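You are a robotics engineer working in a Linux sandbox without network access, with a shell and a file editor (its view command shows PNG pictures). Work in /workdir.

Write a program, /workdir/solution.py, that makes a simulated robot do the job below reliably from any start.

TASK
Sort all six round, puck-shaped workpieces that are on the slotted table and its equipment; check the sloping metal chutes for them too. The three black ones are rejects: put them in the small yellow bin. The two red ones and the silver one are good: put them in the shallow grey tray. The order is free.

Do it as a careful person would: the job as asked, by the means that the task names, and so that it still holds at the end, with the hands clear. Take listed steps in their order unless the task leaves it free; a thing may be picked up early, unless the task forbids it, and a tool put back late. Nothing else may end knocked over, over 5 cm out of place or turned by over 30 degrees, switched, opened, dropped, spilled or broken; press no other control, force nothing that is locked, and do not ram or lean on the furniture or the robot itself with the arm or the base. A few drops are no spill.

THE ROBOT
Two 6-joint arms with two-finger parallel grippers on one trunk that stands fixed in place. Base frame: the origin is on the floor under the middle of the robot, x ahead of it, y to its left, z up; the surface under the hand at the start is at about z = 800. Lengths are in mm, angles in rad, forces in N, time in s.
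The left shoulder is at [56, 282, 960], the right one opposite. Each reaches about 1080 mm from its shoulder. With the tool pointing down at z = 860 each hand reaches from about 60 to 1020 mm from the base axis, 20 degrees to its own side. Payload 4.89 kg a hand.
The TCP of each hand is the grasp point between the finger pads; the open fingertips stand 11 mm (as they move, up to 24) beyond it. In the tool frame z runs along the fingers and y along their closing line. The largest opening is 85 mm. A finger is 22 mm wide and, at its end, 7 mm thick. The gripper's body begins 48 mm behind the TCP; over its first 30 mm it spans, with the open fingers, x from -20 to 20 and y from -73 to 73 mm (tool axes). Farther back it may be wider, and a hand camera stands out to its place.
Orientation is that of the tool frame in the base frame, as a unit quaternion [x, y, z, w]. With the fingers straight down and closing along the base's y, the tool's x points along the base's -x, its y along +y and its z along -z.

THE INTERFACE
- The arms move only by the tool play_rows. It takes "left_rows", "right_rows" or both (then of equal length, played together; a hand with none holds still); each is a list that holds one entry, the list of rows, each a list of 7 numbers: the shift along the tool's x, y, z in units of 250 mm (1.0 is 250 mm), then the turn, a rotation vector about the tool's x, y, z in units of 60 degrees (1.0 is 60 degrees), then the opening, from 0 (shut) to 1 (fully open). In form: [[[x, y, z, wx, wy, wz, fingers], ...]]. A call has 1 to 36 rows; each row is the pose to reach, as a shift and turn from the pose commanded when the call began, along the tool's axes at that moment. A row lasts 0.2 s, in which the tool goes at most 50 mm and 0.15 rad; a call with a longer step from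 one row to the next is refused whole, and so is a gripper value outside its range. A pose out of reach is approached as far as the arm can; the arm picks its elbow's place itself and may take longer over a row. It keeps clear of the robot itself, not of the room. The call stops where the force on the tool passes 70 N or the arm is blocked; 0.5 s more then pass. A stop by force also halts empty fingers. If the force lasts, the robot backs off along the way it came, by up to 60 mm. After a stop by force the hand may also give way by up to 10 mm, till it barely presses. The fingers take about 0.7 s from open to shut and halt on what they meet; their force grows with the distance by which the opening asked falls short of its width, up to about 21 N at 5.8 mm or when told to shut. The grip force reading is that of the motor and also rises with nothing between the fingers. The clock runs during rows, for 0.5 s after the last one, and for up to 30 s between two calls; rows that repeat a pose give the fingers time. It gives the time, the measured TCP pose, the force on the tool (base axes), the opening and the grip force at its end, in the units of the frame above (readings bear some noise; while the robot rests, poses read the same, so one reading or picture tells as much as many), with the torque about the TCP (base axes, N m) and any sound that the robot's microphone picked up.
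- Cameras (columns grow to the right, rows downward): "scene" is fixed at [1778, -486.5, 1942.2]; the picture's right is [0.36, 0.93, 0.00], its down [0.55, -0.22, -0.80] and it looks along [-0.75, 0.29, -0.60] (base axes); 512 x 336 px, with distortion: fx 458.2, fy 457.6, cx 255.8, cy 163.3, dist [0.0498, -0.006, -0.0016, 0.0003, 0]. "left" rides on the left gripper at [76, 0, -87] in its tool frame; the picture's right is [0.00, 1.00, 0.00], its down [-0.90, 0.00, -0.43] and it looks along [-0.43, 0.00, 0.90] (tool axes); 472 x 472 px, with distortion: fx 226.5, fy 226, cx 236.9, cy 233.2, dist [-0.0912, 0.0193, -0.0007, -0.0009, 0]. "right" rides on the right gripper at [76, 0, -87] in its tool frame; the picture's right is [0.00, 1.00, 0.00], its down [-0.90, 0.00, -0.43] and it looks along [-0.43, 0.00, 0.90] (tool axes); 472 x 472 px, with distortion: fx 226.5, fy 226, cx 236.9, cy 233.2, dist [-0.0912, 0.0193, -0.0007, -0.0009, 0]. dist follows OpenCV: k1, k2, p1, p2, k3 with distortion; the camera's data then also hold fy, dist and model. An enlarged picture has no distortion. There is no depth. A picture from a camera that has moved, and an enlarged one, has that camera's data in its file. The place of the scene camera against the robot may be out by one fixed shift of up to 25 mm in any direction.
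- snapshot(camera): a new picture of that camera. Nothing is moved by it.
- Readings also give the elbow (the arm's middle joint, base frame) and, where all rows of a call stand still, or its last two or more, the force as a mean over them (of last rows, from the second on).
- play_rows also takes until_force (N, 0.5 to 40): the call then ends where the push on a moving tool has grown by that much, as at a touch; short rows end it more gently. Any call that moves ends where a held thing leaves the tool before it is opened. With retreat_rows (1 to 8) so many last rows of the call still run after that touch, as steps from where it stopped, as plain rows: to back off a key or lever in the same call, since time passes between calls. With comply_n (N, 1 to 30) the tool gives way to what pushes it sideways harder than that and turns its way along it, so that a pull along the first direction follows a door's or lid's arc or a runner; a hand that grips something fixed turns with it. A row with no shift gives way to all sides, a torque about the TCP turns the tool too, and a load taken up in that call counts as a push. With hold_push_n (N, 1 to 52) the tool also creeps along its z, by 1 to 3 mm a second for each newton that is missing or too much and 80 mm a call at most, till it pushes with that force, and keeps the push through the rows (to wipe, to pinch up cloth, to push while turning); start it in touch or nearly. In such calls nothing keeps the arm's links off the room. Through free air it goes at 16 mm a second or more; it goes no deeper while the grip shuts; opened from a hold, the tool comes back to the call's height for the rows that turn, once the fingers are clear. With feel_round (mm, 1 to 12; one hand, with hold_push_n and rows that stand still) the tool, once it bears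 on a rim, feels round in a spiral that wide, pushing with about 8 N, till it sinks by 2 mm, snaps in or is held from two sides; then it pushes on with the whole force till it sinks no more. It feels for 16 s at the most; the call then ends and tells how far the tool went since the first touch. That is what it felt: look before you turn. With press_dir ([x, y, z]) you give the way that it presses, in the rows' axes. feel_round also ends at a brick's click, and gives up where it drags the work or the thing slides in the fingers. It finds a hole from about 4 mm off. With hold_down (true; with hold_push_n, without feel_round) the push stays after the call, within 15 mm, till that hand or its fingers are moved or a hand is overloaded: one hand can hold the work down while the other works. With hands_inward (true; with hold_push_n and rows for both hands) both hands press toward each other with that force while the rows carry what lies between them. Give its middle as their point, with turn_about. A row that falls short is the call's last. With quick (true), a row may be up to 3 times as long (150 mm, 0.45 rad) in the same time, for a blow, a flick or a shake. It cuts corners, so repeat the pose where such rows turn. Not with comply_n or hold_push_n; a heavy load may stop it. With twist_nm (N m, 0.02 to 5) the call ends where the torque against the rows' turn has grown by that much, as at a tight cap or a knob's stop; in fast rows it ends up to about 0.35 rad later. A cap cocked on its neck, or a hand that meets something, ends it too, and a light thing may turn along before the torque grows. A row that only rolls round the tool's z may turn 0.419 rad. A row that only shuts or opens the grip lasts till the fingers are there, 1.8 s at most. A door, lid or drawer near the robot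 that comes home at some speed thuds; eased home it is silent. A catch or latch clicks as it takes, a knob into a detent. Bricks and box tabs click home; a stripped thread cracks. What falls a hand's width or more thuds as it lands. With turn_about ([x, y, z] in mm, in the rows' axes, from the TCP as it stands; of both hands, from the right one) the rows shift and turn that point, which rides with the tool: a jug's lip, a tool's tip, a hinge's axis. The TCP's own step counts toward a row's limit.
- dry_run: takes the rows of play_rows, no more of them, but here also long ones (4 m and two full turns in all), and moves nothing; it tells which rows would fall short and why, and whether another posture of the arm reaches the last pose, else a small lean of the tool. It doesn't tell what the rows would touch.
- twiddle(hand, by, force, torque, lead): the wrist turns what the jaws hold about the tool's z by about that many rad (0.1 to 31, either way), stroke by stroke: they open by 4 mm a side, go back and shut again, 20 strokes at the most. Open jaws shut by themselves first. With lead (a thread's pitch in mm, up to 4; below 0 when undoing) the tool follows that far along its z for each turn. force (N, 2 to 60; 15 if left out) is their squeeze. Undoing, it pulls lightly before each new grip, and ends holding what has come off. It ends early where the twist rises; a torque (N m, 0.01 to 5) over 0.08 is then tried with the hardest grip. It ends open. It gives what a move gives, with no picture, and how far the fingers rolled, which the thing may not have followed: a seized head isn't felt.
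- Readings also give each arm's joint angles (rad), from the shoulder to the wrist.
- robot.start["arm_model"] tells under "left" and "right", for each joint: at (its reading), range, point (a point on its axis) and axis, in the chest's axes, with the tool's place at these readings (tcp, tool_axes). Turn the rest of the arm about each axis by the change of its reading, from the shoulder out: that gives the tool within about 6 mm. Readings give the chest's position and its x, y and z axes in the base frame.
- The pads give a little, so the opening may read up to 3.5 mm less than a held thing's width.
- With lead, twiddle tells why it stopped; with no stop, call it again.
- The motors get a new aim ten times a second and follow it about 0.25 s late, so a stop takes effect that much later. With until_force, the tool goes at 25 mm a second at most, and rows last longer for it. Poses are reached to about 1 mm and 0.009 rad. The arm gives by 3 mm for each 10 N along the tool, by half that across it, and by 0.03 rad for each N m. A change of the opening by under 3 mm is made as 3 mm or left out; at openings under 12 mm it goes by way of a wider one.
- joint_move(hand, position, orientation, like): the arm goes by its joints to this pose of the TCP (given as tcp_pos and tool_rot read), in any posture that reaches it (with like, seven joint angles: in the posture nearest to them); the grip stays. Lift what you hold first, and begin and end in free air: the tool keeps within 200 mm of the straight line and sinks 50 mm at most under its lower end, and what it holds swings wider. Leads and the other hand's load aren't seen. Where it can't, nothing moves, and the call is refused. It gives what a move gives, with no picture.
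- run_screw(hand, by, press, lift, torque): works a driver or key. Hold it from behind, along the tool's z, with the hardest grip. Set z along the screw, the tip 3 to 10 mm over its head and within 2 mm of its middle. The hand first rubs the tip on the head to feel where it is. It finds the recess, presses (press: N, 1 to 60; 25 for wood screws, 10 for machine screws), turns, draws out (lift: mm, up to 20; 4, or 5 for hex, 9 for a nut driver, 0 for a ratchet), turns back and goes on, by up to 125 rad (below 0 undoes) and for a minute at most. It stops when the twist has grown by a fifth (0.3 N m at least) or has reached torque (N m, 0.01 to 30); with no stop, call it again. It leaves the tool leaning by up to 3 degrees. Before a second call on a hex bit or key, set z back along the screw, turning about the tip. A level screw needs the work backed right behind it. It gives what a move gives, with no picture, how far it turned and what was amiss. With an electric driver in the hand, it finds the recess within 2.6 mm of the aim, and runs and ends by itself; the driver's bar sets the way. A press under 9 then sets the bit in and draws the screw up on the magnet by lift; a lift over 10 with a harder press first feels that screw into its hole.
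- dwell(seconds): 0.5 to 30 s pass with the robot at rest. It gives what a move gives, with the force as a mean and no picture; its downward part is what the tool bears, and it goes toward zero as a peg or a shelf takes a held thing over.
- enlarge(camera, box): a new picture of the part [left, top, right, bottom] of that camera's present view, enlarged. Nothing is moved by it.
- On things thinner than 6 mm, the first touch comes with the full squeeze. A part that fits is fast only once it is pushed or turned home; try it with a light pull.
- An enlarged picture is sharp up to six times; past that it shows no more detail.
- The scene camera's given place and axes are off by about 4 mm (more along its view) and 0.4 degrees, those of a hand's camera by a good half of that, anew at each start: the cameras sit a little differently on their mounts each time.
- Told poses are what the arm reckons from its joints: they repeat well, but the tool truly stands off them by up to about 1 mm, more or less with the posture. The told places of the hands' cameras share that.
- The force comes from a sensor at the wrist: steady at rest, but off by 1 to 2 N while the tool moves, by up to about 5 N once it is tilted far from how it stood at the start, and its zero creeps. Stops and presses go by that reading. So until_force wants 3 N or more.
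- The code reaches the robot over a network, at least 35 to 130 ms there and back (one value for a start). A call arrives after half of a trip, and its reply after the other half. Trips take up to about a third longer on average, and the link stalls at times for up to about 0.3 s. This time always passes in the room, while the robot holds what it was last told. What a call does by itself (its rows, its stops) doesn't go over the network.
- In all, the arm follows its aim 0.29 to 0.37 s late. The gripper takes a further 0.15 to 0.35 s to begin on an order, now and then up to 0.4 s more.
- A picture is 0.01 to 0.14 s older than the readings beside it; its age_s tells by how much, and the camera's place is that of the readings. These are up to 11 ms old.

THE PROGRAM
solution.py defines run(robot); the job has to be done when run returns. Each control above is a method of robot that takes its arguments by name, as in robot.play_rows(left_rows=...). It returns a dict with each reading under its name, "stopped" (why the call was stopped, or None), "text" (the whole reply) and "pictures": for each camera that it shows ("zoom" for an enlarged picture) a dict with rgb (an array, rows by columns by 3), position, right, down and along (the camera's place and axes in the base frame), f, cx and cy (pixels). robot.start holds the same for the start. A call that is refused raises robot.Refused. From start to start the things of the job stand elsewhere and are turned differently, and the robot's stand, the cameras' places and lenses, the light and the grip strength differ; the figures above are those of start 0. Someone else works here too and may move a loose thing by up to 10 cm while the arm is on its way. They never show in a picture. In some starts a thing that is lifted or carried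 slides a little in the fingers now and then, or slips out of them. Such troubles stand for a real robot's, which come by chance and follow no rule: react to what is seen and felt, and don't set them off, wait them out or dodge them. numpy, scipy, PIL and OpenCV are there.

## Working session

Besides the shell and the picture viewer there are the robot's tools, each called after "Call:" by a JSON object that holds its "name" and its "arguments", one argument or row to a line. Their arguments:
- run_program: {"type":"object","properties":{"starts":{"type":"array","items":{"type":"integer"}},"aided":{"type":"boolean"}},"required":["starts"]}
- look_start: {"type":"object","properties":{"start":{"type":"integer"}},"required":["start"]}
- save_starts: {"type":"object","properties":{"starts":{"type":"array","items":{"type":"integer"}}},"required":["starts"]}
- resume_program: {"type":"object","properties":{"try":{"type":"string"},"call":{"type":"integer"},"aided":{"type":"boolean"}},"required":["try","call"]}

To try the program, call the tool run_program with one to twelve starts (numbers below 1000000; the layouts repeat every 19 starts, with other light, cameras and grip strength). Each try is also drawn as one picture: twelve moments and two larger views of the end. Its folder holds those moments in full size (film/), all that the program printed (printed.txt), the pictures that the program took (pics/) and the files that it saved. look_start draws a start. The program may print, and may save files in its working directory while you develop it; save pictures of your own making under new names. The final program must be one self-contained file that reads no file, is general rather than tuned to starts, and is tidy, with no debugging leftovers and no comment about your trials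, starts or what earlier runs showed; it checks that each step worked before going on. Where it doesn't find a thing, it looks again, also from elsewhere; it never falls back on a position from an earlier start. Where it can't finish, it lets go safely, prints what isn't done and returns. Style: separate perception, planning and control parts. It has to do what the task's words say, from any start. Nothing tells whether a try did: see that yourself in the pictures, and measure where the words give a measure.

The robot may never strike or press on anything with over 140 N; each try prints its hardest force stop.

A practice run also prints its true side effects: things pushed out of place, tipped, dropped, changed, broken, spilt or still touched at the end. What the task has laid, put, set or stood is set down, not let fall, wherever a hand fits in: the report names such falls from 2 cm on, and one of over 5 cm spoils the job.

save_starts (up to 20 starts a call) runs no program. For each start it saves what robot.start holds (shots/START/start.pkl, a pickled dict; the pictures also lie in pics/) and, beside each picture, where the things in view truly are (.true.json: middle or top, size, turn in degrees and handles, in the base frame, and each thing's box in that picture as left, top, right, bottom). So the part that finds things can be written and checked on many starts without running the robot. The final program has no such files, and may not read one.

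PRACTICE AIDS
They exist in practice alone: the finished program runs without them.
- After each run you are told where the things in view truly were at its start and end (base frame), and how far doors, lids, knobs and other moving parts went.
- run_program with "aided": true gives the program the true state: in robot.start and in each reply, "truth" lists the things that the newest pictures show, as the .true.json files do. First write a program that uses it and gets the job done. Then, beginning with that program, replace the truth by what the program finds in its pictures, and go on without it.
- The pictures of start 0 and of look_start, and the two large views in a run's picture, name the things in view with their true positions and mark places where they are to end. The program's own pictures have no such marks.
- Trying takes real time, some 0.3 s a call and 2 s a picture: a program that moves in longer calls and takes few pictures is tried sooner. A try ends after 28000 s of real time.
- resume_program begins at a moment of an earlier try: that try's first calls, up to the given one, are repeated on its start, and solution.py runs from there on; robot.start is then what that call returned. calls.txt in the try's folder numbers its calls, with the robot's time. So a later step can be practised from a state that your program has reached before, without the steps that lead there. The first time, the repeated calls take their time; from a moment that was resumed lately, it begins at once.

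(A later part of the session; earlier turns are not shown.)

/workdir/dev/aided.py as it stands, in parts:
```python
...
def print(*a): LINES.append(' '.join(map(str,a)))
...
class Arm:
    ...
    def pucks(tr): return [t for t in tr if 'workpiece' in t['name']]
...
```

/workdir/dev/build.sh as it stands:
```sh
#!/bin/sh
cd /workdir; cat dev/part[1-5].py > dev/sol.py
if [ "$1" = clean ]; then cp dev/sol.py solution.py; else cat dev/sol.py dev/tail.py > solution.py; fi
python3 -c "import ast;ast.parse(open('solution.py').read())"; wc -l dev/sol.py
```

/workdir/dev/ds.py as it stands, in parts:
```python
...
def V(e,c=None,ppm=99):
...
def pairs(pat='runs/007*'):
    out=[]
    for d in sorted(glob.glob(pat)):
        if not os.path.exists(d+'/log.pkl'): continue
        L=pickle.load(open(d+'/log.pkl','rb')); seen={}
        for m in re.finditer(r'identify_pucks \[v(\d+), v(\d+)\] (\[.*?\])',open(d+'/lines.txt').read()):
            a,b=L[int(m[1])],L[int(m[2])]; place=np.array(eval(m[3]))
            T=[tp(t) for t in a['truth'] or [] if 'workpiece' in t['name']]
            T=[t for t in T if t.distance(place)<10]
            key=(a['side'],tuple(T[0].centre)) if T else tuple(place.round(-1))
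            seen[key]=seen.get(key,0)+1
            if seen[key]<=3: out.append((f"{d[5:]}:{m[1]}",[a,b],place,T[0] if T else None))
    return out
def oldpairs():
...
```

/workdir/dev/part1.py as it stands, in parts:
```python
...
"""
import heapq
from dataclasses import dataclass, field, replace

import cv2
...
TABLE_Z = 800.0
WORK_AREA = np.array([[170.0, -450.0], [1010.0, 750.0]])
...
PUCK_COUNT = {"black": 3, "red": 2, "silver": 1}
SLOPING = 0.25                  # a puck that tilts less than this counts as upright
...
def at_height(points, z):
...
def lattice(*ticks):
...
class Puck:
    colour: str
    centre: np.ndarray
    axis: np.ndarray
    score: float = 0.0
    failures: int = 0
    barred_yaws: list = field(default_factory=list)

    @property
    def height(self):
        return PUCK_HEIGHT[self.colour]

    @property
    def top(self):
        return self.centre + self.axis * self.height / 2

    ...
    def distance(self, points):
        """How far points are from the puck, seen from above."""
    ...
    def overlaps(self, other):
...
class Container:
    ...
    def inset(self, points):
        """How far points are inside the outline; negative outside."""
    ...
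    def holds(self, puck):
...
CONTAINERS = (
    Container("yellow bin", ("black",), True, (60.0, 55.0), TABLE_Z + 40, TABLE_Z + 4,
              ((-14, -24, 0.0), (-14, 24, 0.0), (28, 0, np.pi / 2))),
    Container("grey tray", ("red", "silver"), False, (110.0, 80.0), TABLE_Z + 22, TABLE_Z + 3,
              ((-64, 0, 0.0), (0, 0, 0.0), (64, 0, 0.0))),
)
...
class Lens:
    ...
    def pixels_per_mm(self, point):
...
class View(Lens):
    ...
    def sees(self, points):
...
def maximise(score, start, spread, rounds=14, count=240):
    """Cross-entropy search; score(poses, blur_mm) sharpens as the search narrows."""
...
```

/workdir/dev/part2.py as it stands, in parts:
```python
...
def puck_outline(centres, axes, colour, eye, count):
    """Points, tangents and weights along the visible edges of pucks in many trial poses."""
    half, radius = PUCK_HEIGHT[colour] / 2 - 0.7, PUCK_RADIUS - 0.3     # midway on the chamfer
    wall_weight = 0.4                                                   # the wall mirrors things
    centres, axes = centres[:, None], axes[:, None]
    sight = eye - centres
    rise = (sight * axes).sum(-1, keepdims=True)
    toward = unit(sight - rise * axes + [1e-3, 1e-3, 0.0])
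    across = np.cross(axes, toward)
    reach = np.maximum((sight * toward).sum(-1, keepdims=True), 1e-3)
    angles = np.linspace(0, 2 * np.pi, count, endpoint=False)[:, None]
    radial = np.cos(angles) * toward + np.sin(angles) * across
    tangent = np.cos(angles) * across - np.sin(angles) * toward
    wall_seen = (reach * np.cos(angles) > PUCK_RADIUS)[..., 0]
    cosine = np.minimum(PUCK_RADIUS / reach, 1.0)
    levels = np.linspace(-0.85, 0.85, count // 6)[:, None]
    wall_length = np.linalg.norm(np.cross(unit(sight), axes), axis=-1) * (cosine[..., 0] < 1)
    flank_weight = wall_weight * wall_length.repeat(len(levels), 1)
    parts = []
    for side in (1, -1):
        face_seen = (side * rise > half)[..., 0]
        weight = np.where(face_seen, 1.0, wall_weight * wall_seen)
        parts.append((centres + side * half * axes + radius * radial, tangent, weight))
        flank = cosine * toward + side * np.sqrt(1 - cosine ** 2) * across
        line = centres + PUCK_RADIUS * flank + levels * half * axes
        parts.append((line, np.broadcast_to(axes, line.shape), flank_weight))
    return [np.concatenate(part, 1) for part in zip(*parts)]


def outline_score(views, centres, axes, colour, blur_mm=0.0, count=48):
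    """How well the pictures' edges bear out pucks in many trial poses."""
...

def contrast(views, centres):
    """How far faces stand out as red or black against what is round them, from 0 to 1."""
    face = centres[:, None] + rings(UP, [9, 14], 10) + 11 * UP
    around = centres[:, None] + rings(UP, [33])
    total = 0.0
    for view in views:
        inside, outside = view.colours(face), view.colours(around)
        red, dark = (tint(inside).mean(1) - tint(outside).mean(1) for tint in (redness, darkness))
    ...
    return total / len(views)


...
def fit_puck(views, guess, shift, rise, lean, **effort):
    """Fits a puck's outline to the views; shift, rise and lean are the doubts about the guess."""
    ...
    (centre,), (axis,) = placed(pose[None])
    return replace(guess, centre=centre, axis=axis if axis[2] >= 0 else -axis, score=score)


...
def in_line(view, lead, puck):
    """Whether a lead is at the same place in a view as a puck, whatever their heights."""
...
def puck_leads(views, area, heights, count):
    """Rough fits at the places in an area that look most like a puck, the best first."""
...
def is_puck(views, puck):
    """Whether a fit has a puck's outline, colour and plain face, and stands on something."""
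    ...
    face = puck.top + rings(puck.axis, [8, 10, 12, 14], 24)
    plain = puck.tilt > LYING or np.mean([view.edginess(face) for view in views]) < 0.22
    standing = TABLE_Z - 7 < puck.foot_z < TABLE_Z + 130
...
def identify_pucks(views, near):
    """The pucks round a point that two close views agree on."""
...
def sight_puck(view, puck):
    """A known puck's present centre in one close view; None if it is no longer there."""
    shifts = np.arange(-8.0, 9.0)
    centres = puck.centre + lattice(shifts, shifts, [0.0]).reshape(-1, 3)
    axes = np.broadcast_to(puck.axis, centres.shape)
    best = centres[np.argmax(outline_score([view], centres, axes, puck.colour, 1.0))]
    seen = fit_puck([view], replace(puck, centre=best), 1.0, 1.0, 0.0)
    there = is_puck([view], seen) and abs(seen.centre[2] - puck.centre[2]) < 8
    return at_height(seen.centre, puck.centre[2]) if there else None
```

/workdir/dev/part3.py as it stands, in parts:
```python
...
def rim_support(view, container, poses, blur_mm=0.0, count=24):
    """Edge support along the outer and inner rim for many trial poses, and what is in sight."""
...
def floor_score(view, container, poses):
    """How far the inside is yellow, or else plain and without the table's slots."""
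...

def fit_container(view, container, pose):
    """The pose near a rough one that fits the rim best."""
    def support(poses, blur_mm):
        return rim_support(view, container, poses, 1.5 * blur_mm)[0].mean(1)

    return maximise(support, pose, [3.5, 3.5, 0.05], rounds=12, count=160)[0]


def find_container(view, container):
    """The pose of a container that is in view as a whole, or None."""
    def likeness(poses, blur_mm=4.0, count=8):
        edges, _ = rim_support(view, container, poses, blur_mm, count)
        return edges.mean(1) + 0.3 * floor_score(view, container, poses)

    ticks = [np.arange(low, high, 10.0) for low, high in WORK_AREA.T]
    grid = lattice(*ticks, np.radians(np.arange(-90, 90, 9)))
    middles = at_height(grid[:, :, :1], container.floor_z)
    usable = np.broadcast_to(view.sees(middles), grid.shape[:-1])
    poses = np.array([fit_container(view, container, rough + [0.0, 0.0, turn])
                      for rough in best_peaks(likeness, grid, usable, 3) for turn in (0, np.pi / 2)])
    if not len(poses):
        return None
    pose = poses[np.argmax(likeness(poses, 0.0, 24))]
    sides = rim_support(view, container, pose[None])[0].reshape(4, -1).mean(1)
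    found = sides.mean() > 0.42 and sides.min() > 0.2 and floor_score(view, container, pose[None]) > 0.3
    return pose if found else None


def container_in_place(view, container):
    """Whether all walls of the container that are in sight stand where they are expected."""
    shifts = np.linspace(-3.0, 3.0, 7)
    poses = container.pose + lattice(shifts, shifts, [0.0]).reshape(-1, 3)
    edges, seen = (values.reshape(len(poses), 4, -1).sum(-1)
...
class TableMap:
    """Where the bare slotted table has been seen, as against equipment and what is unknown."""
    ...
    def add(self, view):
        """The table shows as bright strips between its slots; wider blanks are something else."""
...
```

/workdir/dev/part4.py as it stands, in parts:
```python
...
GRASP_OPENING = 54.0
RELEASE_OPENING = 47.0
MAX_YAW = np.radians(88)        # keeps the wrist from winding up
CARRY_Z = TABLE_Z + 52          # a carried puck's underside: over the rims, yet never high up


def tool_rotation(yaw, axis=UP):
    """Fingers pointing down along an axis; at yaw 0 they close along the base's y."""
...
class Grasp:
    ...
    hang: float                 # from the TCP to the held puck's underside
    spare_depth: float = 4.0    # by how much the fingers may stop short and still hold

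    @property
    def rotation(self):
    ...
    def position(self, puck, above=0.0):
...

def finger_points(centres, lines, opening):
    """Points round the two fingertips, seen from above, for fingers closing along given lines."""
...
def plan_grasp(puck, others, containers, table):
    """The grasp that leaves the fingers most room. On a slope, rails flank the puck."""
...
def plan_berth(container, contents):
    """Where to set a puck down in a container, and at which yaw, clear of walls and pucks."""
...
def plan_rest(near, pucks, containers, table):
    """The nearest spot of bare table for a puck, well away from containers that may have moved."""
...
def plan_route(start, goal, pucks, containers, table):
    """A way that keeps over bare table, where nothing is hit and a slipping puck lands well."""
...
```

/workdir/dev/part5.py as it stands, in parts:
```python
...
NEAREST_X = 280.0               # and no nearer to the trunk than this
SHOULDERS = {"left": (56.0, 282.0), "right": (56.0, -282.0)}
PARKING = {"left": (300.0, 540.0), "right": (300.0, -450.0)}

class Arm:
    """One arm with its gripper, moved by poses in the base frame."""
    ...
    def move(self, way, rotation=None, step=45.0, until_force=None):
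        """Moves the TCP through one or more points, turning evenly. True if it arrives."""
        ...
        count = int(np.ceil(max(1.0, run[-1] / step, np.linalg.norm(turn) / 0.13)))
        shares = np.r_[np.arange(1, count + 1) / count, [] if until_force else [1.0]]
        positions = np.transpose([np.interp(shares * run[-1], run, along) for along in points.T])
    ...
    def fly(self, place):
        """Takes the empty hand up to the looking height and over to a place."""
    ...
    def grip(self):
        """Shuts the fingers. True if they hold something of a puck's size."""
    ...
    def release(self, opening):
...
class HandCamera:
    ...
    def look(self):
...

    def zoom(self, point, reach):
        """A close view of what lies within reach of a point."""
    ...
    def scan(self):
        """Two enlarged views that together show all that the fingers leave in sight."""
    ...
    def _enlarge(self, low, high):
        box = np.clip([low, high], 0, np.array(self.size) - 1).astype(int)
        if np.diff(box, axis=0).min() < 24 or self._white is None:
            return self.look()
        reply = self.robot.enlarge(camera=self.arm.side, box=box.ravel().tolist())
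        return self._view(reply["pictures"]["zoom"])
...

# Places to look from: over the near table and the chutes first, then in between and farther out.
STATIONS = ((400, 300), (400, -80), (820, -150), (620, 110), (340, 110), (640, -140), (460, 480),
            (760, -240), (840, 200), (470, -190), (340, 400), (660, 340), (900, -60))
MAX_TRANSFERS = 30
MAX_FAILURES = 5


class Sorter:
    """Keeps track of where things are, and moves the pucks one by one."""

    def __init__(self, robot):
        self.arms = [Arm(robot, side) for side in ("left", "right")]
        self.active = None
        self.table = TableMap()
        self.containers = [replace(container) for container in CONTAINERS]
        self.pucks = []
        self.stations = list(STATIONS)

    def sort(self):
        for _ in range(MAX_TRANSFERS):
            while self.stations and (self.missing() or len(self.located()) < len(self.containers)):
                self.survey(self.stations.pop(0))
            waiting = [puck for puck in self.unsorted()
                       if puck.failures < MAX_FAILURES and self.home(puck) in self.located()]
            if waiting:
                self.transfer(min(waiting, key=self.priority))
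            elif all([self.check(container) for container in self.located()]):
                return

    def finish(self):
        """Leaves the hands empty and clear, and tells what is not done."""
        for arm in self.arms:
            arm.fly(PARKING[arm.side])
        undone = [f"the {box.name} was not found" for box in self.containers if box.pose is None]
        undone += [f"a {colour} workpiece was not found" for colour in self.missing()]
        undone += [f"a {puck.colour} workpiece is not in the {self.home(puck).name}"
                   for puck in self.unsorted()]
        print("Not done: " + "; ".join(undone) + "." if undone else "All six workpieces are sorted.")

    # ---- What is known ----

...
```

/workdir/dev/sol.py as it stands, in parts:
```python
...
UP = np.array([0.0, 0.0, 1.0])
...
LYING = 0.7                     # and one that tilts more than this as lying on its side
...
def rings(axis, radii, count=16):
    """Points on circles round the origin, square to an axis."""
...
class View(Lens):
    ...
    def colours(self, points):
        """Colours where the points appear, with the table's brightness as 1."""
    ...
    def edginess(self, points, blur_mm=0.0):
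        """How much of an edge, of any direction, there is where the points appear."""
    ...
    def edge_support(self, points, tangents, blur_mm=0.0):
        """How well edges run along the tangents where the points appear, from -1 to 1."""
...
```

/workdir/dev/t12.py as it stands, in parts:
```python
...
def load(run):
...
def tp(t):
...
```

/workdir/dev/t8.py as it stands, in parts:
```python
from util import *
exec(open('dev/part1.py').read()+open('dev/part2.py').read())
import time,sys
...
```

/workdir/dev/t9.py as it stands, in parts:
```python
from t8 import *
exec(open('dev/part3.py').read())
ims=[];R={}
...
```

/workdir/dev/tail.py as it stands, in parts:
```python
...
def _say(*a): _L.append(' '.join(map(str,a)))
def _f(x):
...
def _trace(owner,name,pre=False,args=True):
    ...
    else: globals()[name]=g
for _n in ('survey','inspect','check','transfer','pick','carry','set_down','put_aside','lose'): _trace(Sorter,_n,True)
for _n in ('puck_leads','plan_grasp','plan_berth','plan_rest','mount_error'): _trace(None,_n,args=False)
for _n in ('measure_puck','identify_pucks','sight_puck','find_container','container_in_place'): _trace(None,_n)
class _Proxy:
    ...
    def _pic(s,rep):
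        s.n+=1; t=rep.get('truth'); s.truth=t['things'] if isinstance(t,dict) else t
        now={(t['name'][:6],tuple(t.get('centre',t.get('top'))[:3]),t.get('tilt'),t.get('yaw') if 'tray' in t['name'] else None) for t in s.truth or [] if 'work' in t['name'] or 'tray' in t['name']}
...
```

View /workdir/dev/v1.png

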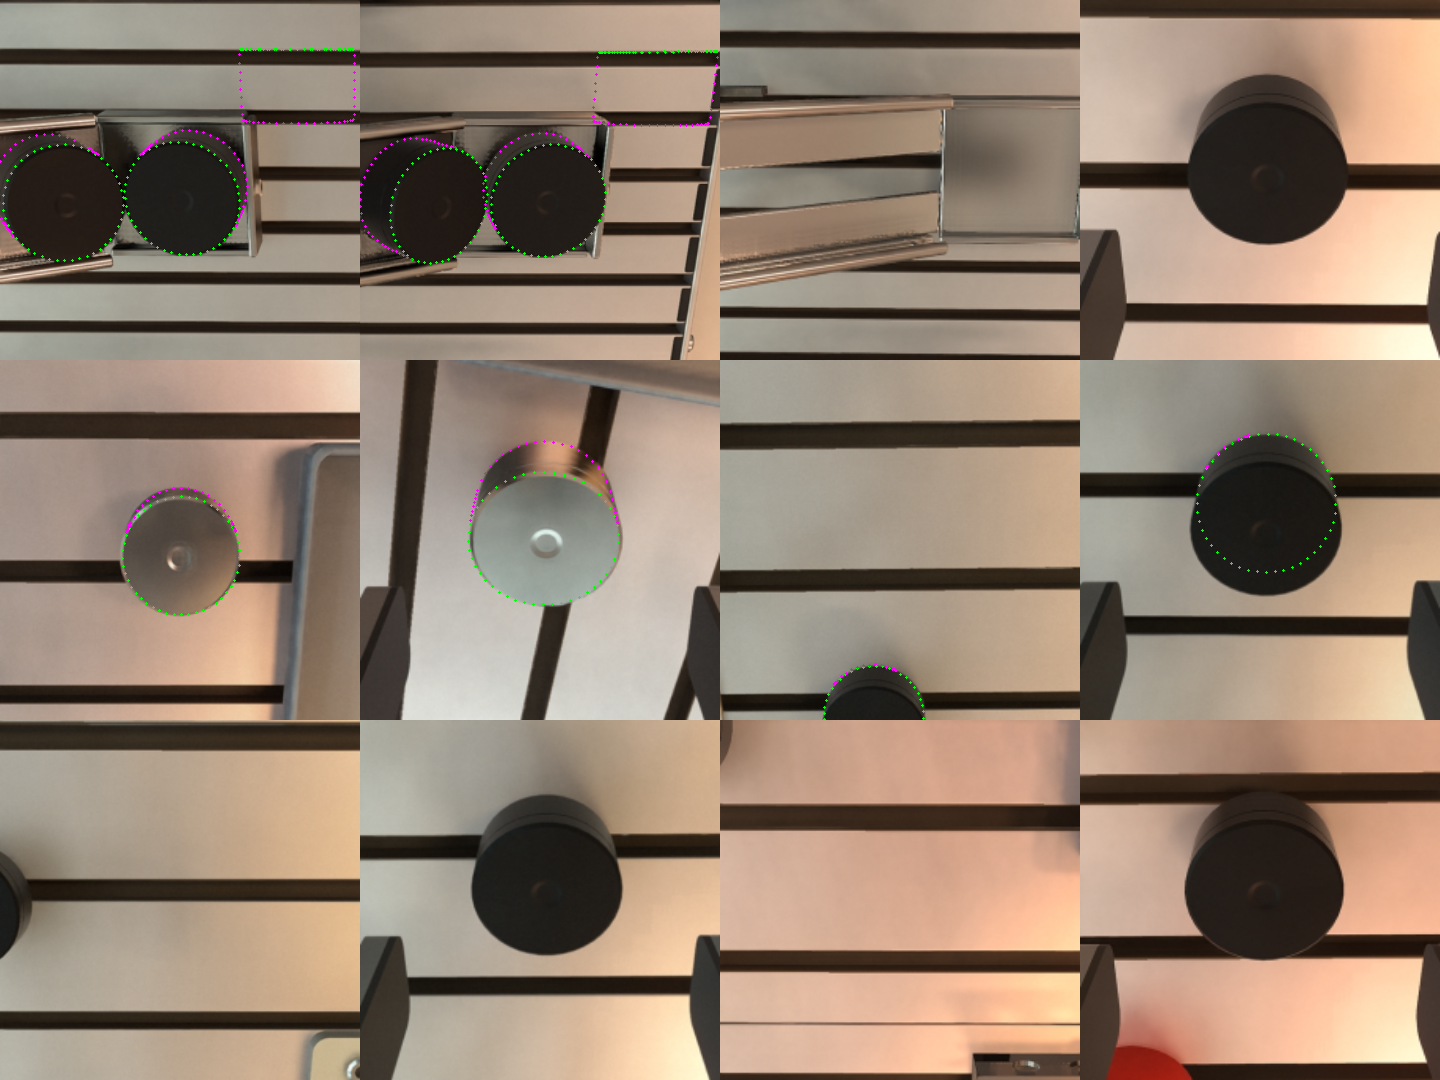

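```bash
cd /workdir; python3 - <<'E'
p='dev/part2.py'; s=open(p).read()
s=s.replace("    flank_weight = wall_weight * wall_length.repeat(len(levels), 1)\n","    flank_weight = np.square(wall_length).repeat(len(levels), 1)\n")
s=s.replace('''def contrast(views, centres):''','''def flank_score(view, puck):
    """The support for a puck's two straight flanks alone."""
    points, tangents, _ = puck_outline(puck.centre[None], puck.axis[None], puck.colour, view.eye, 48)
    return view.edge_support(points, tangents)[np.abs(tangents @ puck.axis) > 0.9].mean()


def contrast(views, centres):''')
s=s.replace('''    return replace(guess, centre=centre, axis=axis if axis[2] >= 0 else -axis, score=score)
''','''    puck = replace(guess, centre=centre, axis=axis if axis[2] >= 0 else -axis, score=score)
    if puck.tilt > LYING:       # any two slots of the table would pass for its faces
        puck.score = min(score, np.mean([flank_score(view, puck) for view in views]))
    return puck
''')
open(p,'w').write(s)
E
sh dev/build.sh
cat > dev/t17.py <<'E'
from ds import *
P=pairs()+oldpairs(); R={}
for name,es,place,t in P:
    if t is None or name in '004_start0:27 006_start12:17 006_start12:23 006_start17:34'.split(): continue
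    for ppm in (2.2,5):
      vs=[V(e,place,ppm) for e in es]
      f=fit_puck(vs,t,2,3,0,rounds=10,count=100)
      for v in vs:
        face = f.top + rings(f.axis, [8, 10, 12, 14], 24)
        c=v.colours(f.top+rings(UP,range(1,9),24)).max(-1)
        R.setdefault((t.colour,ppm),[]).append((v.edginess(face).mean(),v.edginess(face,.5).mean(),*np.percentile(c,[50,97])))
        if name=='004_start0:43': print(R[t.colour,ppm][-1])
for k,a in sorted(R.items()): print(k,len(a),'min',np.min(a,0).round(2),'med',np.median(a,0).round(2),'p90',np.percentile(a,90,0).round(2),'max',np.max(a,0).round(2))
E
python3 dev/t17.py
```

```text
1094 dev/sol.py
(np.float32(0.24848557), np.float32(0.23543827), np.float64(0.46754526869158874), np.float64(0.5929674722546726))
(np.float32(0.19130027), np.float32(0.19366966), np.float64(0.702289902161215), np.float64(1.0755292603679907))
(np.float32(0.14525999), np.float32(0.1106858), np.float64(0.4625803154205608), np.float64(0.6809173298773344))
(np.float32(0.09553849), np.float32(0.06526503), np.float64(0.702312719042056), np.float64(1.0968645498685747))
('black', 2.2) 110 min [0.01 0.01 0.   0.17] med [0.05 0.04 0.2  0.24] p90 [0.08 0.06 0.26 0.3 ] max [0.13 0.12 0.32 0.36]
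('black', 5) 110 min [0.03 0.01 0.   0.17] med [0.09 0.04 0.2  0.25] p90 [0.13 0.05 0.26 0.31] max [0.17 0.07 0.32 0.37]
('red', 2.2) 16 min [0.08 0.05 1.13 1.14] med [0.09 0.06 1.22 1.24] p90 [0.11 0.08 1.28 1.29] max [0.12 0.08 1.29 1.3 ]
('red', 5) 16 min [0.1  0.04 1.13 1.14] med [0.11 0.05 1.22 1.24] p90 [0.13 0.05 1.28 1.29] max [0.15 0.05 1.29 1.3 ]
('silver', 2.2) 32 min [0.02 0.02 0.39 0.59] med [0.17 0.15 0.7  1.05] p90 [0.24 0.23 1.13 1.29] max [0.26 0.24 1.31 1.31]
('silver', 5) 32 min [0.02 0.01 0.39 0.68] med [0.1  0.05 0.7  1.07] p90 [0.14 0.11 1.13 1.31] max [0.15 0.11 1.31 1.31]
```

```bash
cd /workdir; python3 - <<'E'
p='dev/part1.py'; s=open(p).read()
s=s.replace('''    barred_yaws: list = field(default_factory=list)
''','''    barred_yaws: list = field(default_factory=list)     # at which the hand did not get to it
    barred_arms: list = field(default_factory=list)     # that fell short of it or of its goal
''')
open(p,'w').write(s)

p='dev/part3.py'; s=open(p).read()
old=s[s.index('def fit_container'):s.index('def container_in_place')]
new='''def fit_container(view, container, pose):
    """The pose near a rough one that fits the rim best."""
    def support(poses, blur_mm):
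        return rim_support(view, container, poses, 1.5 * blur_mm)[0].mean(1)

    return maximise(support, pose, [3.5, 3.5, 0.05], rounds=12, count=160)[0]


def is_container(view, container, pose):
    """Whether a view shows all four walls and the floor of a container at a pose."""
    sides = rim_support(view, container, pose[None])[0].reshape(4, -1).mean(1)
    floor = floor_score(view, container, pose[None])[0]
    return sides.mean() > 0.42 and sides.min() > 0.2 and floor > 0.3


def find_container(view, container):
    """The pose of a container that is in view as a whole, or None."""
    def likeness(poses, blur_mm=4.0, count=8):
        edges, _ = rim_support(view, container, poses, blur_mm, count)
        return edges.mean(1) + 0.3 * floor_score(view, container, poses)

    ticks = [np.arange(low, high, 10.0) for low, high in WORK_AREA.T]
    grid = lattice(*ticks, np.radians(np.arange(-90, 90, 9)))
    middles = at_height(grid[:, :, :1], container.floor_z)
    usable = np.broadcast_to(view.sees(middles), grid.shape[:-1])
    poses = [fit_container(view, container, rough + [0.0, 0.0, turn])
             for rough in best_peaks(likeness, grid, usable, 3) for turn in (0, np.pi / 2)]
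    best = max(poses, key=lambda pose: likeness(pose[None], 0.0, 24)[0], default=None)
    return best if poses and is_container(view, container, best) else None


'''
s=s.replace(old,new); open(p,'w').write(s)

p='dev/part4.py'; s=open(p).read()
s=s.replace("    spare_depth: float = 4.0    # by how much the fingers may stop short and still hold\n","")
s=s.replace('''CARRY_Z = TABLE_Z + 52          # a carried puck's underside: over the rims, yet never high up
''','''CARRY_Z = TABLE_Z + 52          # a carried puck's underside: over the rims, yet never high up
SHOULDERS = {"left": (56.0, 282.0), "right": (56.0, -282.0)}
''')
s=s.replace('''def finger_points(''','''def plan_side(places, barred=()):
    """Which arm reaches some places best: not stretched out, nor near the other shoulder."""
    spans = {side: np.linalg.norm([np.subtract(place[:2], shoulder) for place in places], axis=1)
             for side, shoulder in SHOULDERS.items()}

    def cost(side):
        reach = spans[side].max()
        crowding = max(330 - spans["right" if side == "left" else "left"].min(), 0)
        return 0.1 * reach + max(reach - 800, 0) + crowding + 150 * barred.count(side)

    return min(SHOULDERS, key=cost)


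def finger_points(''')
open(p,'w').write(s)

p='dev/part5.py'; s=open(p).read()
s=s.replace('''SHOULDERS = {"left": (56.0, 282.0), "right": (56.0, -282.0)}
''','')
s=s.replace("[] if until_force else [1.0]]","[] if until_force else [1.0, 1.0]]")
old=s[s.index('# Places to look from'):]
new='''# Places to look from: over the near table and the chutes first, then in between and farther out.
STATIONS = ((400, 300), (400, -80), (820, -150), (620, 110), (340, 110), (640, -140), (460, 480),
            (760, -240), (840, 200), (470, -190), (340, 400), (660, 340), (900, -60))
MAX_SURVEYS = 45
MAX_TRANSFERS = 30
MAX_FAILURES = 5


class Sorter:
    """Keeps track of where things are, and moves the pucks one by one."""

    def __init__(self, robot):
        self.arms = {side: Arm(robot, side) for side in SHOULDERS}
        self.active = None
        self.table = TableMap()
        self.containers = [replace(container) for container in CONTAINERS]
        self.pucks = []
        self.stations = list(STATIONS)
        self.surveys = 0

    def sort(self):
        for _ in range(MAX_TRANSFERS):
            self.search()
            waiting = [puck for puck in self.unsorted()
                       if puck.failures < MAX_FAILURES and self.home(puck) in self.located()]
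            if waiting:
                self.transfer(min(waiting, key=self.priority))
            elif all([self.check(container) for container in self.located()]):
                return

    def finish(self):
        """Leaves the hands empty and clear, and tells what is not done."""
        for side, arm in self.arms.items():
            arm.fly(PARKING[side])
        undone = [f"the {box.name} was not found" for box in self.containers if box.pose is None]
        undone += [f"a {colour} workpiece was not found" for colour in self.missing()]
        undone += [f"a {puck.colour} workpiece is not in the {self.home(puck).name}"
                   for puck in self.unsorted()]
        print(f"Not done: {'; '.join(undone)}." if undone else "All six workpieces are sorted.")

    # ---- What is known ----

    def home(self, puck):
        return next(container for container in self.containers if puck.colour in container.colours)

    def located(self):
        return [container for container in self.containers if container.pose is not None]

    def unsorted(self):
        return [puck for puck in self.pucks if not self.home(puck).holds(puck)]

    def missing(self):
        known = Counter(puck.colour for puck in self.pucks)
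        return list((Counter(PUCK_COUNT) - known).elements())

    def others(self, puck):
        return [other for other in self.pucks if other is not puck]

    def priority(self, puck):
        """A puck on a slope comes after the one that it rests against; arms change seldom."""
        side = plan_side([puck.centre, self.home(puck).pose], puck.barred_arms)
        return puck.failures, puck.tilt > SLOPING, side != self.active, puck.centre[0]

    def lose(self, pucks, place):
        """Forgets pucks, and has the next search go from a place outward."""
        self.pucks = [puck for puck in self.pucks if puck not in pucks]
        around = [place[:2] + offset for offset in ((50, 0), (-20, 90), (110, -90))]
        self.stations = around + sorted(STATIONS, key=lambda spot: np.linalg.norm(spot - place[:2]))

    def take_arm(self, places, barred=()):
        """The arm best placed for some places, with the other one parked."""
        chosen = plan_side(places, barred)
        for side, arm in self.arms.items():
            if chosen not in (side, self.active):
                arm.fly(PARKING[side])
        self.active = chosen
        return self.arms[chosen]

    # ---- Looking ----

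    def search(self):
        """Goes from place to place till nothing is missing, following ever fainter leads."""
        leads = []
        while self.missing() or len(self.located()) < len(self.containers):
            leads = [(lead, view) for lead, view in leads if lead.colour in self.missing()
                     and not any(in_line(view, lead, puck) for puck in self.pucks)]
            leads.sort(key=lambda pair: pair[0].score)
            least = np.interp(len(STATIONS) - len(self.stations), [2, 3, 10], [0.55, 0.42, 0.32])
            if leads and leads[-1][0].score > least:
                place = leads.pop()[0].centre
                self.inspect(self.take_arm([place]), place)
                leads = [pair for pair in leads if pair[0].distance(place) > 0]
            elif self.stations and self.surveys < MAX_SURVEYS:
                leads += self.survey(self.stations.pop(0))
            else:
                return

    def survey(self, station):
        """Looks for the containers from one place, and gives leads to pucks with their views."""
        self.surveys += 1
        arm = self.take_arm([station])
        arm.fly(station)
        view = arm.camera.look()
        self.table.add(view)
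        for container in self.containers:
            if container.pose is None:
                container.pose = find_container(view, container)
        return [(lead, part) for part in (arm.camera.scan() if self.missing() else [])
                for lead in puck_leads([part], WORK_AREA, [TABLE_Z + 20], 10)]

    def inspect(self, arm, place):
        """Measures the pucks at a place from two sides, and brings what is known up to date."""
        views = []
        for side in (1, -1) if arm.position[1] > place[1] else (-1, 1):
            arm.fly(place[:2] + (-10, 70 * side))
            views.append(arm.camera.zoom(place, 95))
        found = identify_pucks(views, place)
        for puck in list(self.pucks):
            same = [seen for seen in found if seen.overlaps(puck) and seen.colour == puck.colour]
            if same:
                puck.centre, puck.axis = same[0].centre, same[0].axis
            elif puck.distance(place) < -10:
                self.lose([puck], place)
        for seen in found:
            if seen.colour in self.missing() and not any(map(seen.overlaps, self.pucks)):
                self.pucks.append(seen)

    def check(self, container):
        """Measures a container and its contents from above. True if all is as expected."""
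        place = at_height(container.pose, container.rim_z)
        contents = [puck for puck in self.pucks if container.holds(puck)]
        arm = self.take_arm([place], [side for side in self.arms if side != self.active])
        arm.fly(place + (50, 0, 0))
        view = arm.camera.zoom(place, np.hypot(*container.half_size) + 20)
        container.pose = fit_container(view, container, container.pose)
        container.checked = is_container(view, container, container.pose)
        if not container.checked:
            container.pose = None
            self.lose(contents, place)
            return False
        for puck in contents:
            centre = sight_puck(view, puck)
            if centre is None:
                self.lose([puck], place)
            else:
                puck.centre = centre
        return all(puck in self.pucks and container.holds(puck) for puck in contents)

    # ---- Handling ----

    def transfer(self, puck):
        """Takes one puck to its container; whatever goes wrong, the hand ends empty."""
        container = self.home(puck)
        if not container.checked and not self.check(container):
            return
        arm = self.take_arm([puck.centre, container.pose], puck.barred_arms)
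        if puck.failures or puck.tilt > SLOPING:
            self.inspect(arm, puck.centre)
        if puck not in self.unsorted():
            return
        grasp = plan_grasp(puck, self.others(puck), self.located(), self.table)
        if not self.pick(arm, puck, grasp):
            puck.failures += 1
            return
        container.checked = False
        spot, yaw = plan_berth(container, list(filter(container.holds, self.others(puck))))
        if (self.carry(arm, puck, grasp, spot, yaw)
                and (puck.failures > 1 or container_in_place(arm.camera.look(), container))
                and self.set_down(arm, puck, grasp, container.floor_z)):
            self.check(container)
        elif not (arm.holding and self.put_aside(arm, puck, grasp)):
            self.lose([puck], arm.position)

    def pick(self, arm, puck, grasp):
        """Grips a puck after a last look at it. If it cannot, the hand draws back empty."""
        arm.fly(grasp.position(puck, 130))
        arm.opening = GRASP_OPENING
        if not (arm.move(grasp.position(puck, 130), grasp.rotation)
                and arm.move(grasp.position(puck, 50), grasp.rotation, 10, until_force=8)):
            puck.barred_yaws.append(grasp.yaw)
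            puck.barred_arms += [] if arm.stopped else [arm.side]
            return False
        centre = sight_puck(arm.camera.zoom(puck.centre, 60), puck)
        if centre is None:
            return False
        puck.centre = centre
        way_in = [grasp.position(puck, 35), grasp.position(puck)]
        if not arm.move(way_in, grasp.rotation, 5, until_force=6):
            puck.barred_yaws.append(grasp.yaw)
            short = (arm.position - grasp.position(puck)) @ grasp.axis + 3
            if len(puck.barred_yaws) < 3 or short > 8:
                arm.move(arm.position + 50 * grasp.axis, step=15)
                return False
            arm.move(grasp.position(puck, short), step=5)
        if arm.grip():
            lift = max(22.0, CARRY_Z - puck.foot_z)
            if arm.move(arm.position + lift * grasp.axis, step=10, until_force=20) and arm.holding:
                return True
        arm.release(GRASP_OPENING)
        arm.move(grasp.position(puck, 60), step=15)
        return False

    def carry(self, arm, puck, grasp, spot, yaw):
        """Takes a held puck over a spot; wherever the table is not bare it goes by touch."""
        height = CARRY_Z + grasp.hang
        for _ in range(3):
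            route = plan_route(arm.position, spot, self.others(puck), self.located(), self.table)
            room = np.max([self.table.room(route)]
                          + [container.inset(route) + 50 for container in self.located()], 0)
            free = int(np.argmax(np.append(room[:-1], 1.0) > 0))
            way_out = at_height(route[:free + 1], max(height, arm.position[2]))
            arrived = free == 0 or arm.move(way_out, tool_rotation(grasp.yaw), 10, until_force=8)
            if arrived and arm.holding:
                arrived = arm.move(at_height(route[free:], height), tool_rotation(yaw), 30,
                                   until_force=8 if room[free:].min() < -30 else None)
            if arrived or not arm.holding:
                return arm.holding
            if not arm.stopped:
                puck.barred_arms.append(arm.side)
                return False
            height = arm.position[2] + 25
            arm.move(at_height(arm.position, height), step=10)
        return False

    def set_down(self, arm, puck, grasp, floor_z):
        """Lowers a held puck till it stands on the floor below and lets go. False if it cannot."""
        above, contact = arm.position, at_height(arm.position, floor_z + grasp.hang)
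        landed = arm.move(contact + 14 * UP, step=10, until_force=6) and arm.holding
        if landed:
            arm.move(contact - 10 * UP, step=2, until_force=4)
            landed = arm.stopped and arm.holding
        if landed:
            arm.release(RELEASE_OPENING)
            puck.axis = UP if puck.tilt < LYING else arm.rotation @ grasp.rotation.T @ puck.axis
            puck.centre = at_height(contact, floor_z + grasp.hang - grasp.stand_off)
            puck.barred_yaws.clear()
        arm.move(above, step=15)
        return landed

    def put_aside(self, arm, puck, grasp):
        """Sets a puck that cannot be delivered on the table. False if its place is not known."""
        puck.failures += 1
        taken = []
        while arm.holding and len(taken) < 3:
            spot = plan_rest(arm.position, self.others(puck) + taken, self.located(), self.table)
            if self.carry(arm, puck, grasp, spot, 0.0) and self.set_down(arm, puck, grasp, TABLE_Z):
                return True
            taken.append(replace(puck, centre=at_height(spot, TABLE_Z)))
        if arm.holding:
            arm.move(at_height(arm.position, TABLE_Z + grasp.hang - 5), step=3, until_force=4)
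            arm.release(GRASP_OPENING)
            arm.move(arm.position + 50 * UP, step=15)
        return False


def run(robot):
    sorter = Sorter(robot)
    sorter.sort()
    sorter.finish()
'''
s=s.replace(old,new); open(p,'w').write(s)
p='dev/part1.py'; s=open(p).read()
s=s.replace("import heapq\n","import heapq\nfrom collections import Counter\n"); open(p,'w').write(s)
p='dev/part2.py'; s=open(p).read()
s=s.replace("for view in views]) < 0.22","for view in views]) < 0.28").replace("[8, 10, 12, 14], 24)\n    plain","[9, 11, 13, 15], 24)\n    plain"); open(p,'w').write(s)
p='dev/tail.py'; s=open(p).read()
s=s.replace("for _n in ('survey','inspect','check','transfer','pick','carry','set_down','put_aside','lose'): _trace(Sorter,_n,True)",
"for _n in ('inspect','check','transfer','pick','carry','set_down','put_aside','lose'): _trace(Sorter,_n,True)\n_sv=Sorter.survey\ndef _survey(s,st):\n    _say('>> survey',_f(np.array(st))); return _sv(s,st)\nSorter.survey=_survey")
s=s.replace("'find_container','container_in_place')","'find_container','container_in_place','is_container')")
s=s.replace("t=rep.get('truth'); s.truth=t['things'] if isinstance(t,dict) else t","t=rep.get('truth'); s.truth=t['things'] if isinstance(t,dict) else t")
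open(p,'w').write(s)
E
sh dev/build.sh
cat > dev/t18.py <<'E'
from ds import *
import time
# offline: sight_puck and container checks on logged views
d=sys.argv[1]; L=pickle.load(open(f'runs/{d}/log.pkl','rb')); txt=open(f'runs/{d}/lines.txt').read()
for m in re.finditer(r'sight_puck v(\d+) <(\w+) (\[.*?\]) t(\d+)',txt):
    e=L[int(m[1])]; c=np.array(eval(m[3])); a=np.radians(int(m[4])); p=Puck(m[2],c,np.array([0,np.sin(a),np.cos(a)]))
    T=[tp(t) for t in e['truth'] if 'workpiece' in t['name']]; t=min(T,key=lambda t:t.distance(c))
    out=[]
    for ppm in (2.2,3,4,9):
        v=V(e,c,ppm); r=sight_puck(v,p)
        f=fit_puck([v],replace(p,centre=c if r is None else r),1,1,0)
        out.append(f"{v.pixels_per_mm(c):.1f}: "+('None' if r is None else str((r-t.centre)[:2].round(1)))+f" s{f.score:.2f} dz{f.centre[2]-t.centre[2]:.0f}")
    print(m[1],m[2],c.round(),'off',(c-t.centre).round(),' | '.join(out))
E
python3 dev/t18.py 007_start0 | cut -c1-230
```

```text
1119 dev/sol.py
29 black [ 822. -228.  843.] off [ 0.  2. -0.] 2.2: [ 1.3 -1.5] s0.55 dz0 | 3.0: [ 1.3 -1.2] s0.61 dz1 | 4.0: [ 1.2 -1.1] s0.59 dz1 | 5.4: [ 1.2 -1. ] s0.59 dz2
32 black [ 373. -215.  815.] off [ 1. -2.  0.] 2.2: [-0.7  2.2] s0.81 dz4 | 2.2: [-0.7  2.3] s0.79 dz4 | 2.2: [-0.7  2.3] s0.79 dz4 | 2.2: [-0.7  2.3] s0.79 dz4
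42 red [237.  32. 813.] off [-59.  17.   0.] 2.2: None s0.16 dz2 | 3.0: None s0.17 dz2 | 4.0: None s0.13 dz2 | 5.1: None s0.12 dz2
45 silver [296. 220. 813.] off [ 1. -2.  0.] 2.2: [ 0.  -1.3] s0.63 dz2 | 3.0: [-0.  -1.3] s0.62 dz2 | 4.0: [ 0.1 -1. ] s0.60 dz1 | 5.1: [ 0.1 -1. ] s0.58 dz1
48 silver [342. 436. 816.] off [-0. -0. -0.] 1.4: [ 1.3 -0.9] s0.78 dz-8 | 1.4: [ 1.3 -0.9] s0.78 dz-8 | 1.4: [ 1.3 -0.9] s0.78 dz-8 | 1.4: [ 1.3 -0.9] s0.78 dz-8
56 red [413.  -8. 813.] off [ 1. -2.  0.] 2.2: [-0.4 -0. ] s0.84 dz1 | 3.0: [-0.3 -0.1] s0.85 dz1 | 4.0: [-0.3 -0.1] s0.83 dz1 | 5.1: [-0.3 -0.1] s0.81 dz2
63 silver [343. 434. 815.] off [ 1. -2. -1.] 1.4: [ 1.5 -0.8] s0.78 dz-8 | 1.4: [ 1.5 -0.8] s0.78 dz-8 | 1.4: [ 1.5 -0.8] s0.78 dz-8 | 1.4: [ 1.5 -0.8] s0.78 dz-8
71 red [298.  13. 813.] off [ 2. -2.  0.] 2.2: [0.1 0.1] s0.81 dz2 | 3.0: [0. 0.] s0.81 dz2 | 4.0: [0.1 0. ] s0.80 dz2 | 5.1: [-0.1  0. ] s0.78 dz2
74 red [340. 372. 816.] off [ 0. -0. -0.] 1.4: [ 0.8 -2. ] s0.93 dz7 | 1.4: [ 0.8 -2. ] s0.93 dz7 | 1.4: [ 0.8 -2. ] s0.93 dz7 | 1.4: [ 0.8 -2. ] s0.93 dz7
74 silver [343. 434. 814.] off [ 1. -2. -2.] 1.4: [ 1.4 -1. ] s0.77 dz-8 | 1.4: [ 1.4 -1. ] s0.77 dz-8 | 1.4: [ 1.4 -1. ] s0.77 dz-8 | 1.4: [ 1.4 -1. ] s0.77 dz-8
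82 black [ 823. -270.  849.] off [ 1.  3. -3.] 2.2: [-0.7  1.5] s0.59 dz-0 | 3.0: [-0.6  1.5] s0.61 dz-0 | 4.0: [-0.6  1.3] s0.62 dz-1 | 5.8: [-0.7  1.5] s0.59 dz-0
89 black [ 371. -211.  814.] off [-1.  2. -1.] 2.2: [-0.6  2.4] s0.82 dz4 | 2.2: [-0.7  2.4] s0.81 dz5 | 2.2: [-0.7  2.4] s0.81 dz5 | 2.2: [-0.7  2.4] s0.81 dz5
92 black [658. -80. 811.] off [0. 3. 0.] 2.2: [-1.1  1.1] s0.86 dz1 | 3.0: [-1.1  1.1] s0.88 dz1 | 4.0: [-1.2  1.1] s0.85 dz1 | 5.4: [-1.2  1.1] s0.82 dz1
95 black [ 372. -211.  813.] off [ 0.  2. -2.] 2.2: [-0.8  2.4] s0.80 dz4 | 2.2: [-0.8  2.4] s0.78 dz4 | 2.2: [-0.8  2.4] s0.78 dz4 | 2.2: [-0.8  2.4] s0.78 dz4
95 black [ 332. -184.  815.] off [-1.  0.  0.] 2.2: [0.2 2.5] s0.83 dz5 | 2.3: [0.2 2.6] s0.85 dz5 | 2.3: [0.2 2.6] s0.85 dz5 | 2.3: [0.2 2.6] s0.85 dz5
165 red [400.  72. 813.] off [ 2. -2.  0.] 2.2: [0.1 0.2] s0.82 dz1 | 3.0: [0.  0.2] s0.82 dz1 | 4.0: [0.  0.2] s0.80 dz2 | 5.2: [-0.   0.2] s0.78 dz2
168 red [341. 370. 817.] off [ 1. -2.  1.] 1.4: [ 0.8 -2. ] s0.92 dz8 | 1.4: [ 0.8 -2. ] s0.92 dz8 | 1.4: [ 0.8 -2. ] s0.92 dz8 | 1.4: [ 0.8 -2. ] s0.92 dz8
168 silver [343. 434. 816.] off [ 1. -2. -0.] 1.4: [ 1.4 -1.2] s0.77 dz-7 | 1.4: [ 1.4 -1.2] s0.77 dz-7 | 1.4: [ 1.4 -1.2] s0.77 dz-7 | 1.4: [ 1.4 -1.2] s0.77 dz-7
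168 red [342. 308. 816.] off [ 0. -0. -0.] 1.4: [-0.1 -1.4] s0.86 dz7 | 1.4: [-0.1 -1.4] s0.86 dz7 | 1.4: [-0.1 -1.4] s0.86 dz7 | 1.4: [-0.1 -1.4] s0.86 dz7
```

```bash
cd /workdir; python3 - <<'E'
p='dev/part2.py'; s=open(p).read()
s=s.replace('''    seen = fit_puck([view], replace(puck, centre=best), 1.0, 1.0, 0.0)
    there = is_puck([view], seen) and abs(seen.centre[2] - puck.centre[2]) < 8
    return at_height(seen.centre, puck.centre[2]) if there else None
''','''    seen = fit_puck([view], replace(puck, centre=best), 1.0, 0.0, 0.0, rounds=8, count=80)
    return seen.centre if is_puck([view], seen) else None
''')
open(p,'w').write(s)
p='dev/part5.py'; s=open(p).read()
s=s.replace("def check(self, container):","def check(self, container, arm=None):")
s=s.replace("        arm = self.take_arm([place], [side for side in self.arms if side != self.active])\n","        arm = arm or self.take_arm([place])\n")
s=s.replace("container.floor_z)):\n            self.check(container)","container.floor_z)):\n            self.check(container, arm)")
s=s.replace('''        if np.diff(box, axis=0).min() < 24 or self._white is None:
            return self.look()
''','''        if np.diff(box, axis=0).min() < 24:
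            return self.look()
        if self._white is None:
            self.look()
''')
open(p,'w').write(s)
E
sh dev/build.sh; sed -i 's/,1,1,0)$/,1,0,0)/; s/(2.2,3,4,9)/(2.2,4)/' dev/t18.py; python3 dev/t18.py 007_start0 | cut -c1-230
```

```text
1120 dev/sol.py
29 black [ 822. -228.  843.] off [ 0.  2. -0.] 2.2: [ 1.3 -2. ] s0.50 dz-0 | 4.0: [ 1.1 -1.9] s0.33 dz-0
32 black [ 373. -215.  815.] off [ 1. -2.  0.] 2.2: [-0.3  2.1] s0.73 dz0 | 2.2: [-0.3  2.1] s0.69 dz0
42 red [237.  32. 813.] off [-59.  17.   0.] 2.2: None s0.15 dz0 | 4.0: None s0.12 dz0
45 silver [296. 220. 813.] off [ 1. -2.  0.] 2.2: [ 0.8 -0.5] s0.58 dz0 | 4.0: [ 0.2 -0.7] s0.59 dz0
48 silver [342. 436. 816.] off [-0. -0. -0.] 1.4: [ 0.6 -2.4] s0.69 dz-0 | 1.4: [ 0.6 -2.4] s0.69 dz-0
56 red [413.  -8. 813.] off [ 1. -2.  0.] 2.2: [ 0.3 -0. ] s0.79 dz0 | 4.0: [ 0.3 -0. ] s0.69 dz0
63 silver [343. 434. 815.] off [ 1. -2. -1.] 1.4: [ 0.9 -2.2] s0.70 dz-1 | 1.4: [ 0.9 -2.2] s0.70 dz-1
71 red [298.  13. 813.] off [ 2. -2.  0.] 2.2: [0.6 0.1] s0.77 dz0 | 4.0: [ 0.6 -0. ] s0.68 dz0
74 red [340. 372. 816.] off [ 0. -0. -0.] 1.4: [ 1.3 -2. ] s0.81 dz-0 | 1.4: [ 1.3 -2. ] s0.81 dz-0
74 silver [343. 434. 814.] off [ 1. -2. -2.] 1.4: [ 0.8 -2.4] s0.70 dz-2 | 1.4: [ 0.8 -2.4] s0.70 dz-2
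82 black [ 823. -270.  849.] off [ 1.  3. -3.] 2.2: [0.3 0.5] s0.47 dz-3 | 4.0: [1.6 0.7] s0.44 dz-3
89 black [ 371. -211.  814.] off [-1.  2. -1.] 2.2: [-0.2  2.3] s0.72 dz-1 | 2.2: [-0.2  2.5] s0.67 dz-1
92 black [658. -80. 811.] off [0. 3. 0.] 2.2: [-0.7  1.2] s0.83 dz0 | 4.0: [-0.7  1.1] s0.71 dz0
95 black [ 372. -211.  813.] off [ 0.  2. -2.] 2.2: [-0.2  2.5] s0.67 dz-2 | 2.2: [-0.2  2.5] s0.65 dz-2
95 black [ 332. -184.  815.] off [-1.  0.  0.] 2.2: [-0.1  2.8] s0.63 dz0 | 2.3: [0.1 2.5] s0.63 dz0
165 red [400.  72. 813.] off [ 2. -2.  0.] 2.2: [0.5 0.2] s0.80 dz0 | 4.0: [0.5 0.2] s0.72 dz0
168 red [341. 370. 817.] off [ 1. -2.  1.] 1.4: [ 1.2 -2. ] s0.85 dz1 | 1.4: [ 1.2 -2. ] s0.85 dz1
168 silver [343. 434. 816.] off [ 1. -2. -0.] 1.4: [ 0.8 -2.6] s0.69 dz-0 | 1.4: [ 0.8 -2.6] s0.69 dz-0
168 red [342. 308. 816.] off [ 0. -0. -0.] 1.4: [ 0.6 -3. ] s0.78 dz-0 | 1.4: [ 0.6 -3. ] s0.78 dz-0
```

```bash
cd /workdir; python3 - <<'E'
p='dev/part2.py'; s=open(p).read()
s=s.replace('''    centres = puck.centre + lattice(shifts, shifts, [0.0]).reshape(-1, 3)
''','''    centres = puck.centre + lattice(shifts, shifts, [-2.5, 0.0, 2.5]).reshape(-1, 3)
''')
s=s.replace('''    seen = fit_puck([view], replace(puck, centre=best), 1.0, 0.0, 0.0, rounds=8, count=80)
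    return seen.centre if is_puck([view], seen) else None
''','''    seen = fit_puck([view], replace(puck, centre=best), 1.0, 0.0, 0.0, rounds=8, count=80)
    return at_height(seen.centre, puck.centre[2]) if is_puck([view], seen) else None
''')
s=s.replace("outline_score([view], centres, axes, puck.colour, 1.0)","outline_score([view], centres, axes, puck.colour, 0.6)")
open(p,'w').write(s)
p='dev/part5.py'; s=open(p).read()
s=s.replace("def zoom(self, point, reach):","def zoom(self, point, reach=100.0):")
s=s.replace("arm.camera.zoom(place, 95)","arm.camera.zoom(place)").replace("arm.camera.zoom(puck.centre, 60)","arm.camera.zoom(puck.centre)")
open(p,'w').write(s)
p='dev/tail.py'; s=open(p).read()
s=s.replace("for _n in ('measure_puck',","_ip=is_puck\ndef is_puck(views,p):\n    r=_ip(views,p); face=p.top+rings(p.axis,[9,11,13,15],24)\n    _say('     is_puck',_f(p),f'con {contrast(views,p.centre[None])[0]:.2f} plain {np.mean([v.edginess(face) for v in views]):.2f}',bool(r)); return r\nfor _n in (")
open(p,'w').write(s)
E
sh dev/build.sh; sed -i 's/(2.2,4)/(2.3,)/' dev/t18.py; python3 dev/t18.py 007_start0 | cut -c1-230 | head -8
```

```text
1120 dev/sol.py
29 black [ 822. -228.  843.] off [ 0.  2. -0.] 2.3: [ 1.3 -0.7] s0.51 dz-0
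32 black [ 373. -215.  815.] off [ 1. -2.  0.] 2.2: [-0.5  2.2] s0.69 dz0
42 red [237.  32. 813.] off [-59.  17.   0.] 2.3: None s0.15 dz0
45 silver [296. 220. 813.] off [ 1. -2.  0.] 2.3: [ 0.7 -0.6] s0.59 dz0
48 silver [342. 436. 816.] off [-0. -0. -0.] 1.4: [ 0.6 -2.4] s0.69 dz-0
56 red [413.  -8. 813.] off [ 1. -2.  0.] 2.3: [ 0.4 -0. ] s0.80 dz0
63 silver [343. 434. 815.] off [ 1. -2. -1.] 1.4: [ 1.1 -1.7] s0.70 dz-1
71 red [298.  13. 813.] off [ 2. -2.  0.] 2.3: [0.6 0. ] s0.77 dz0
```

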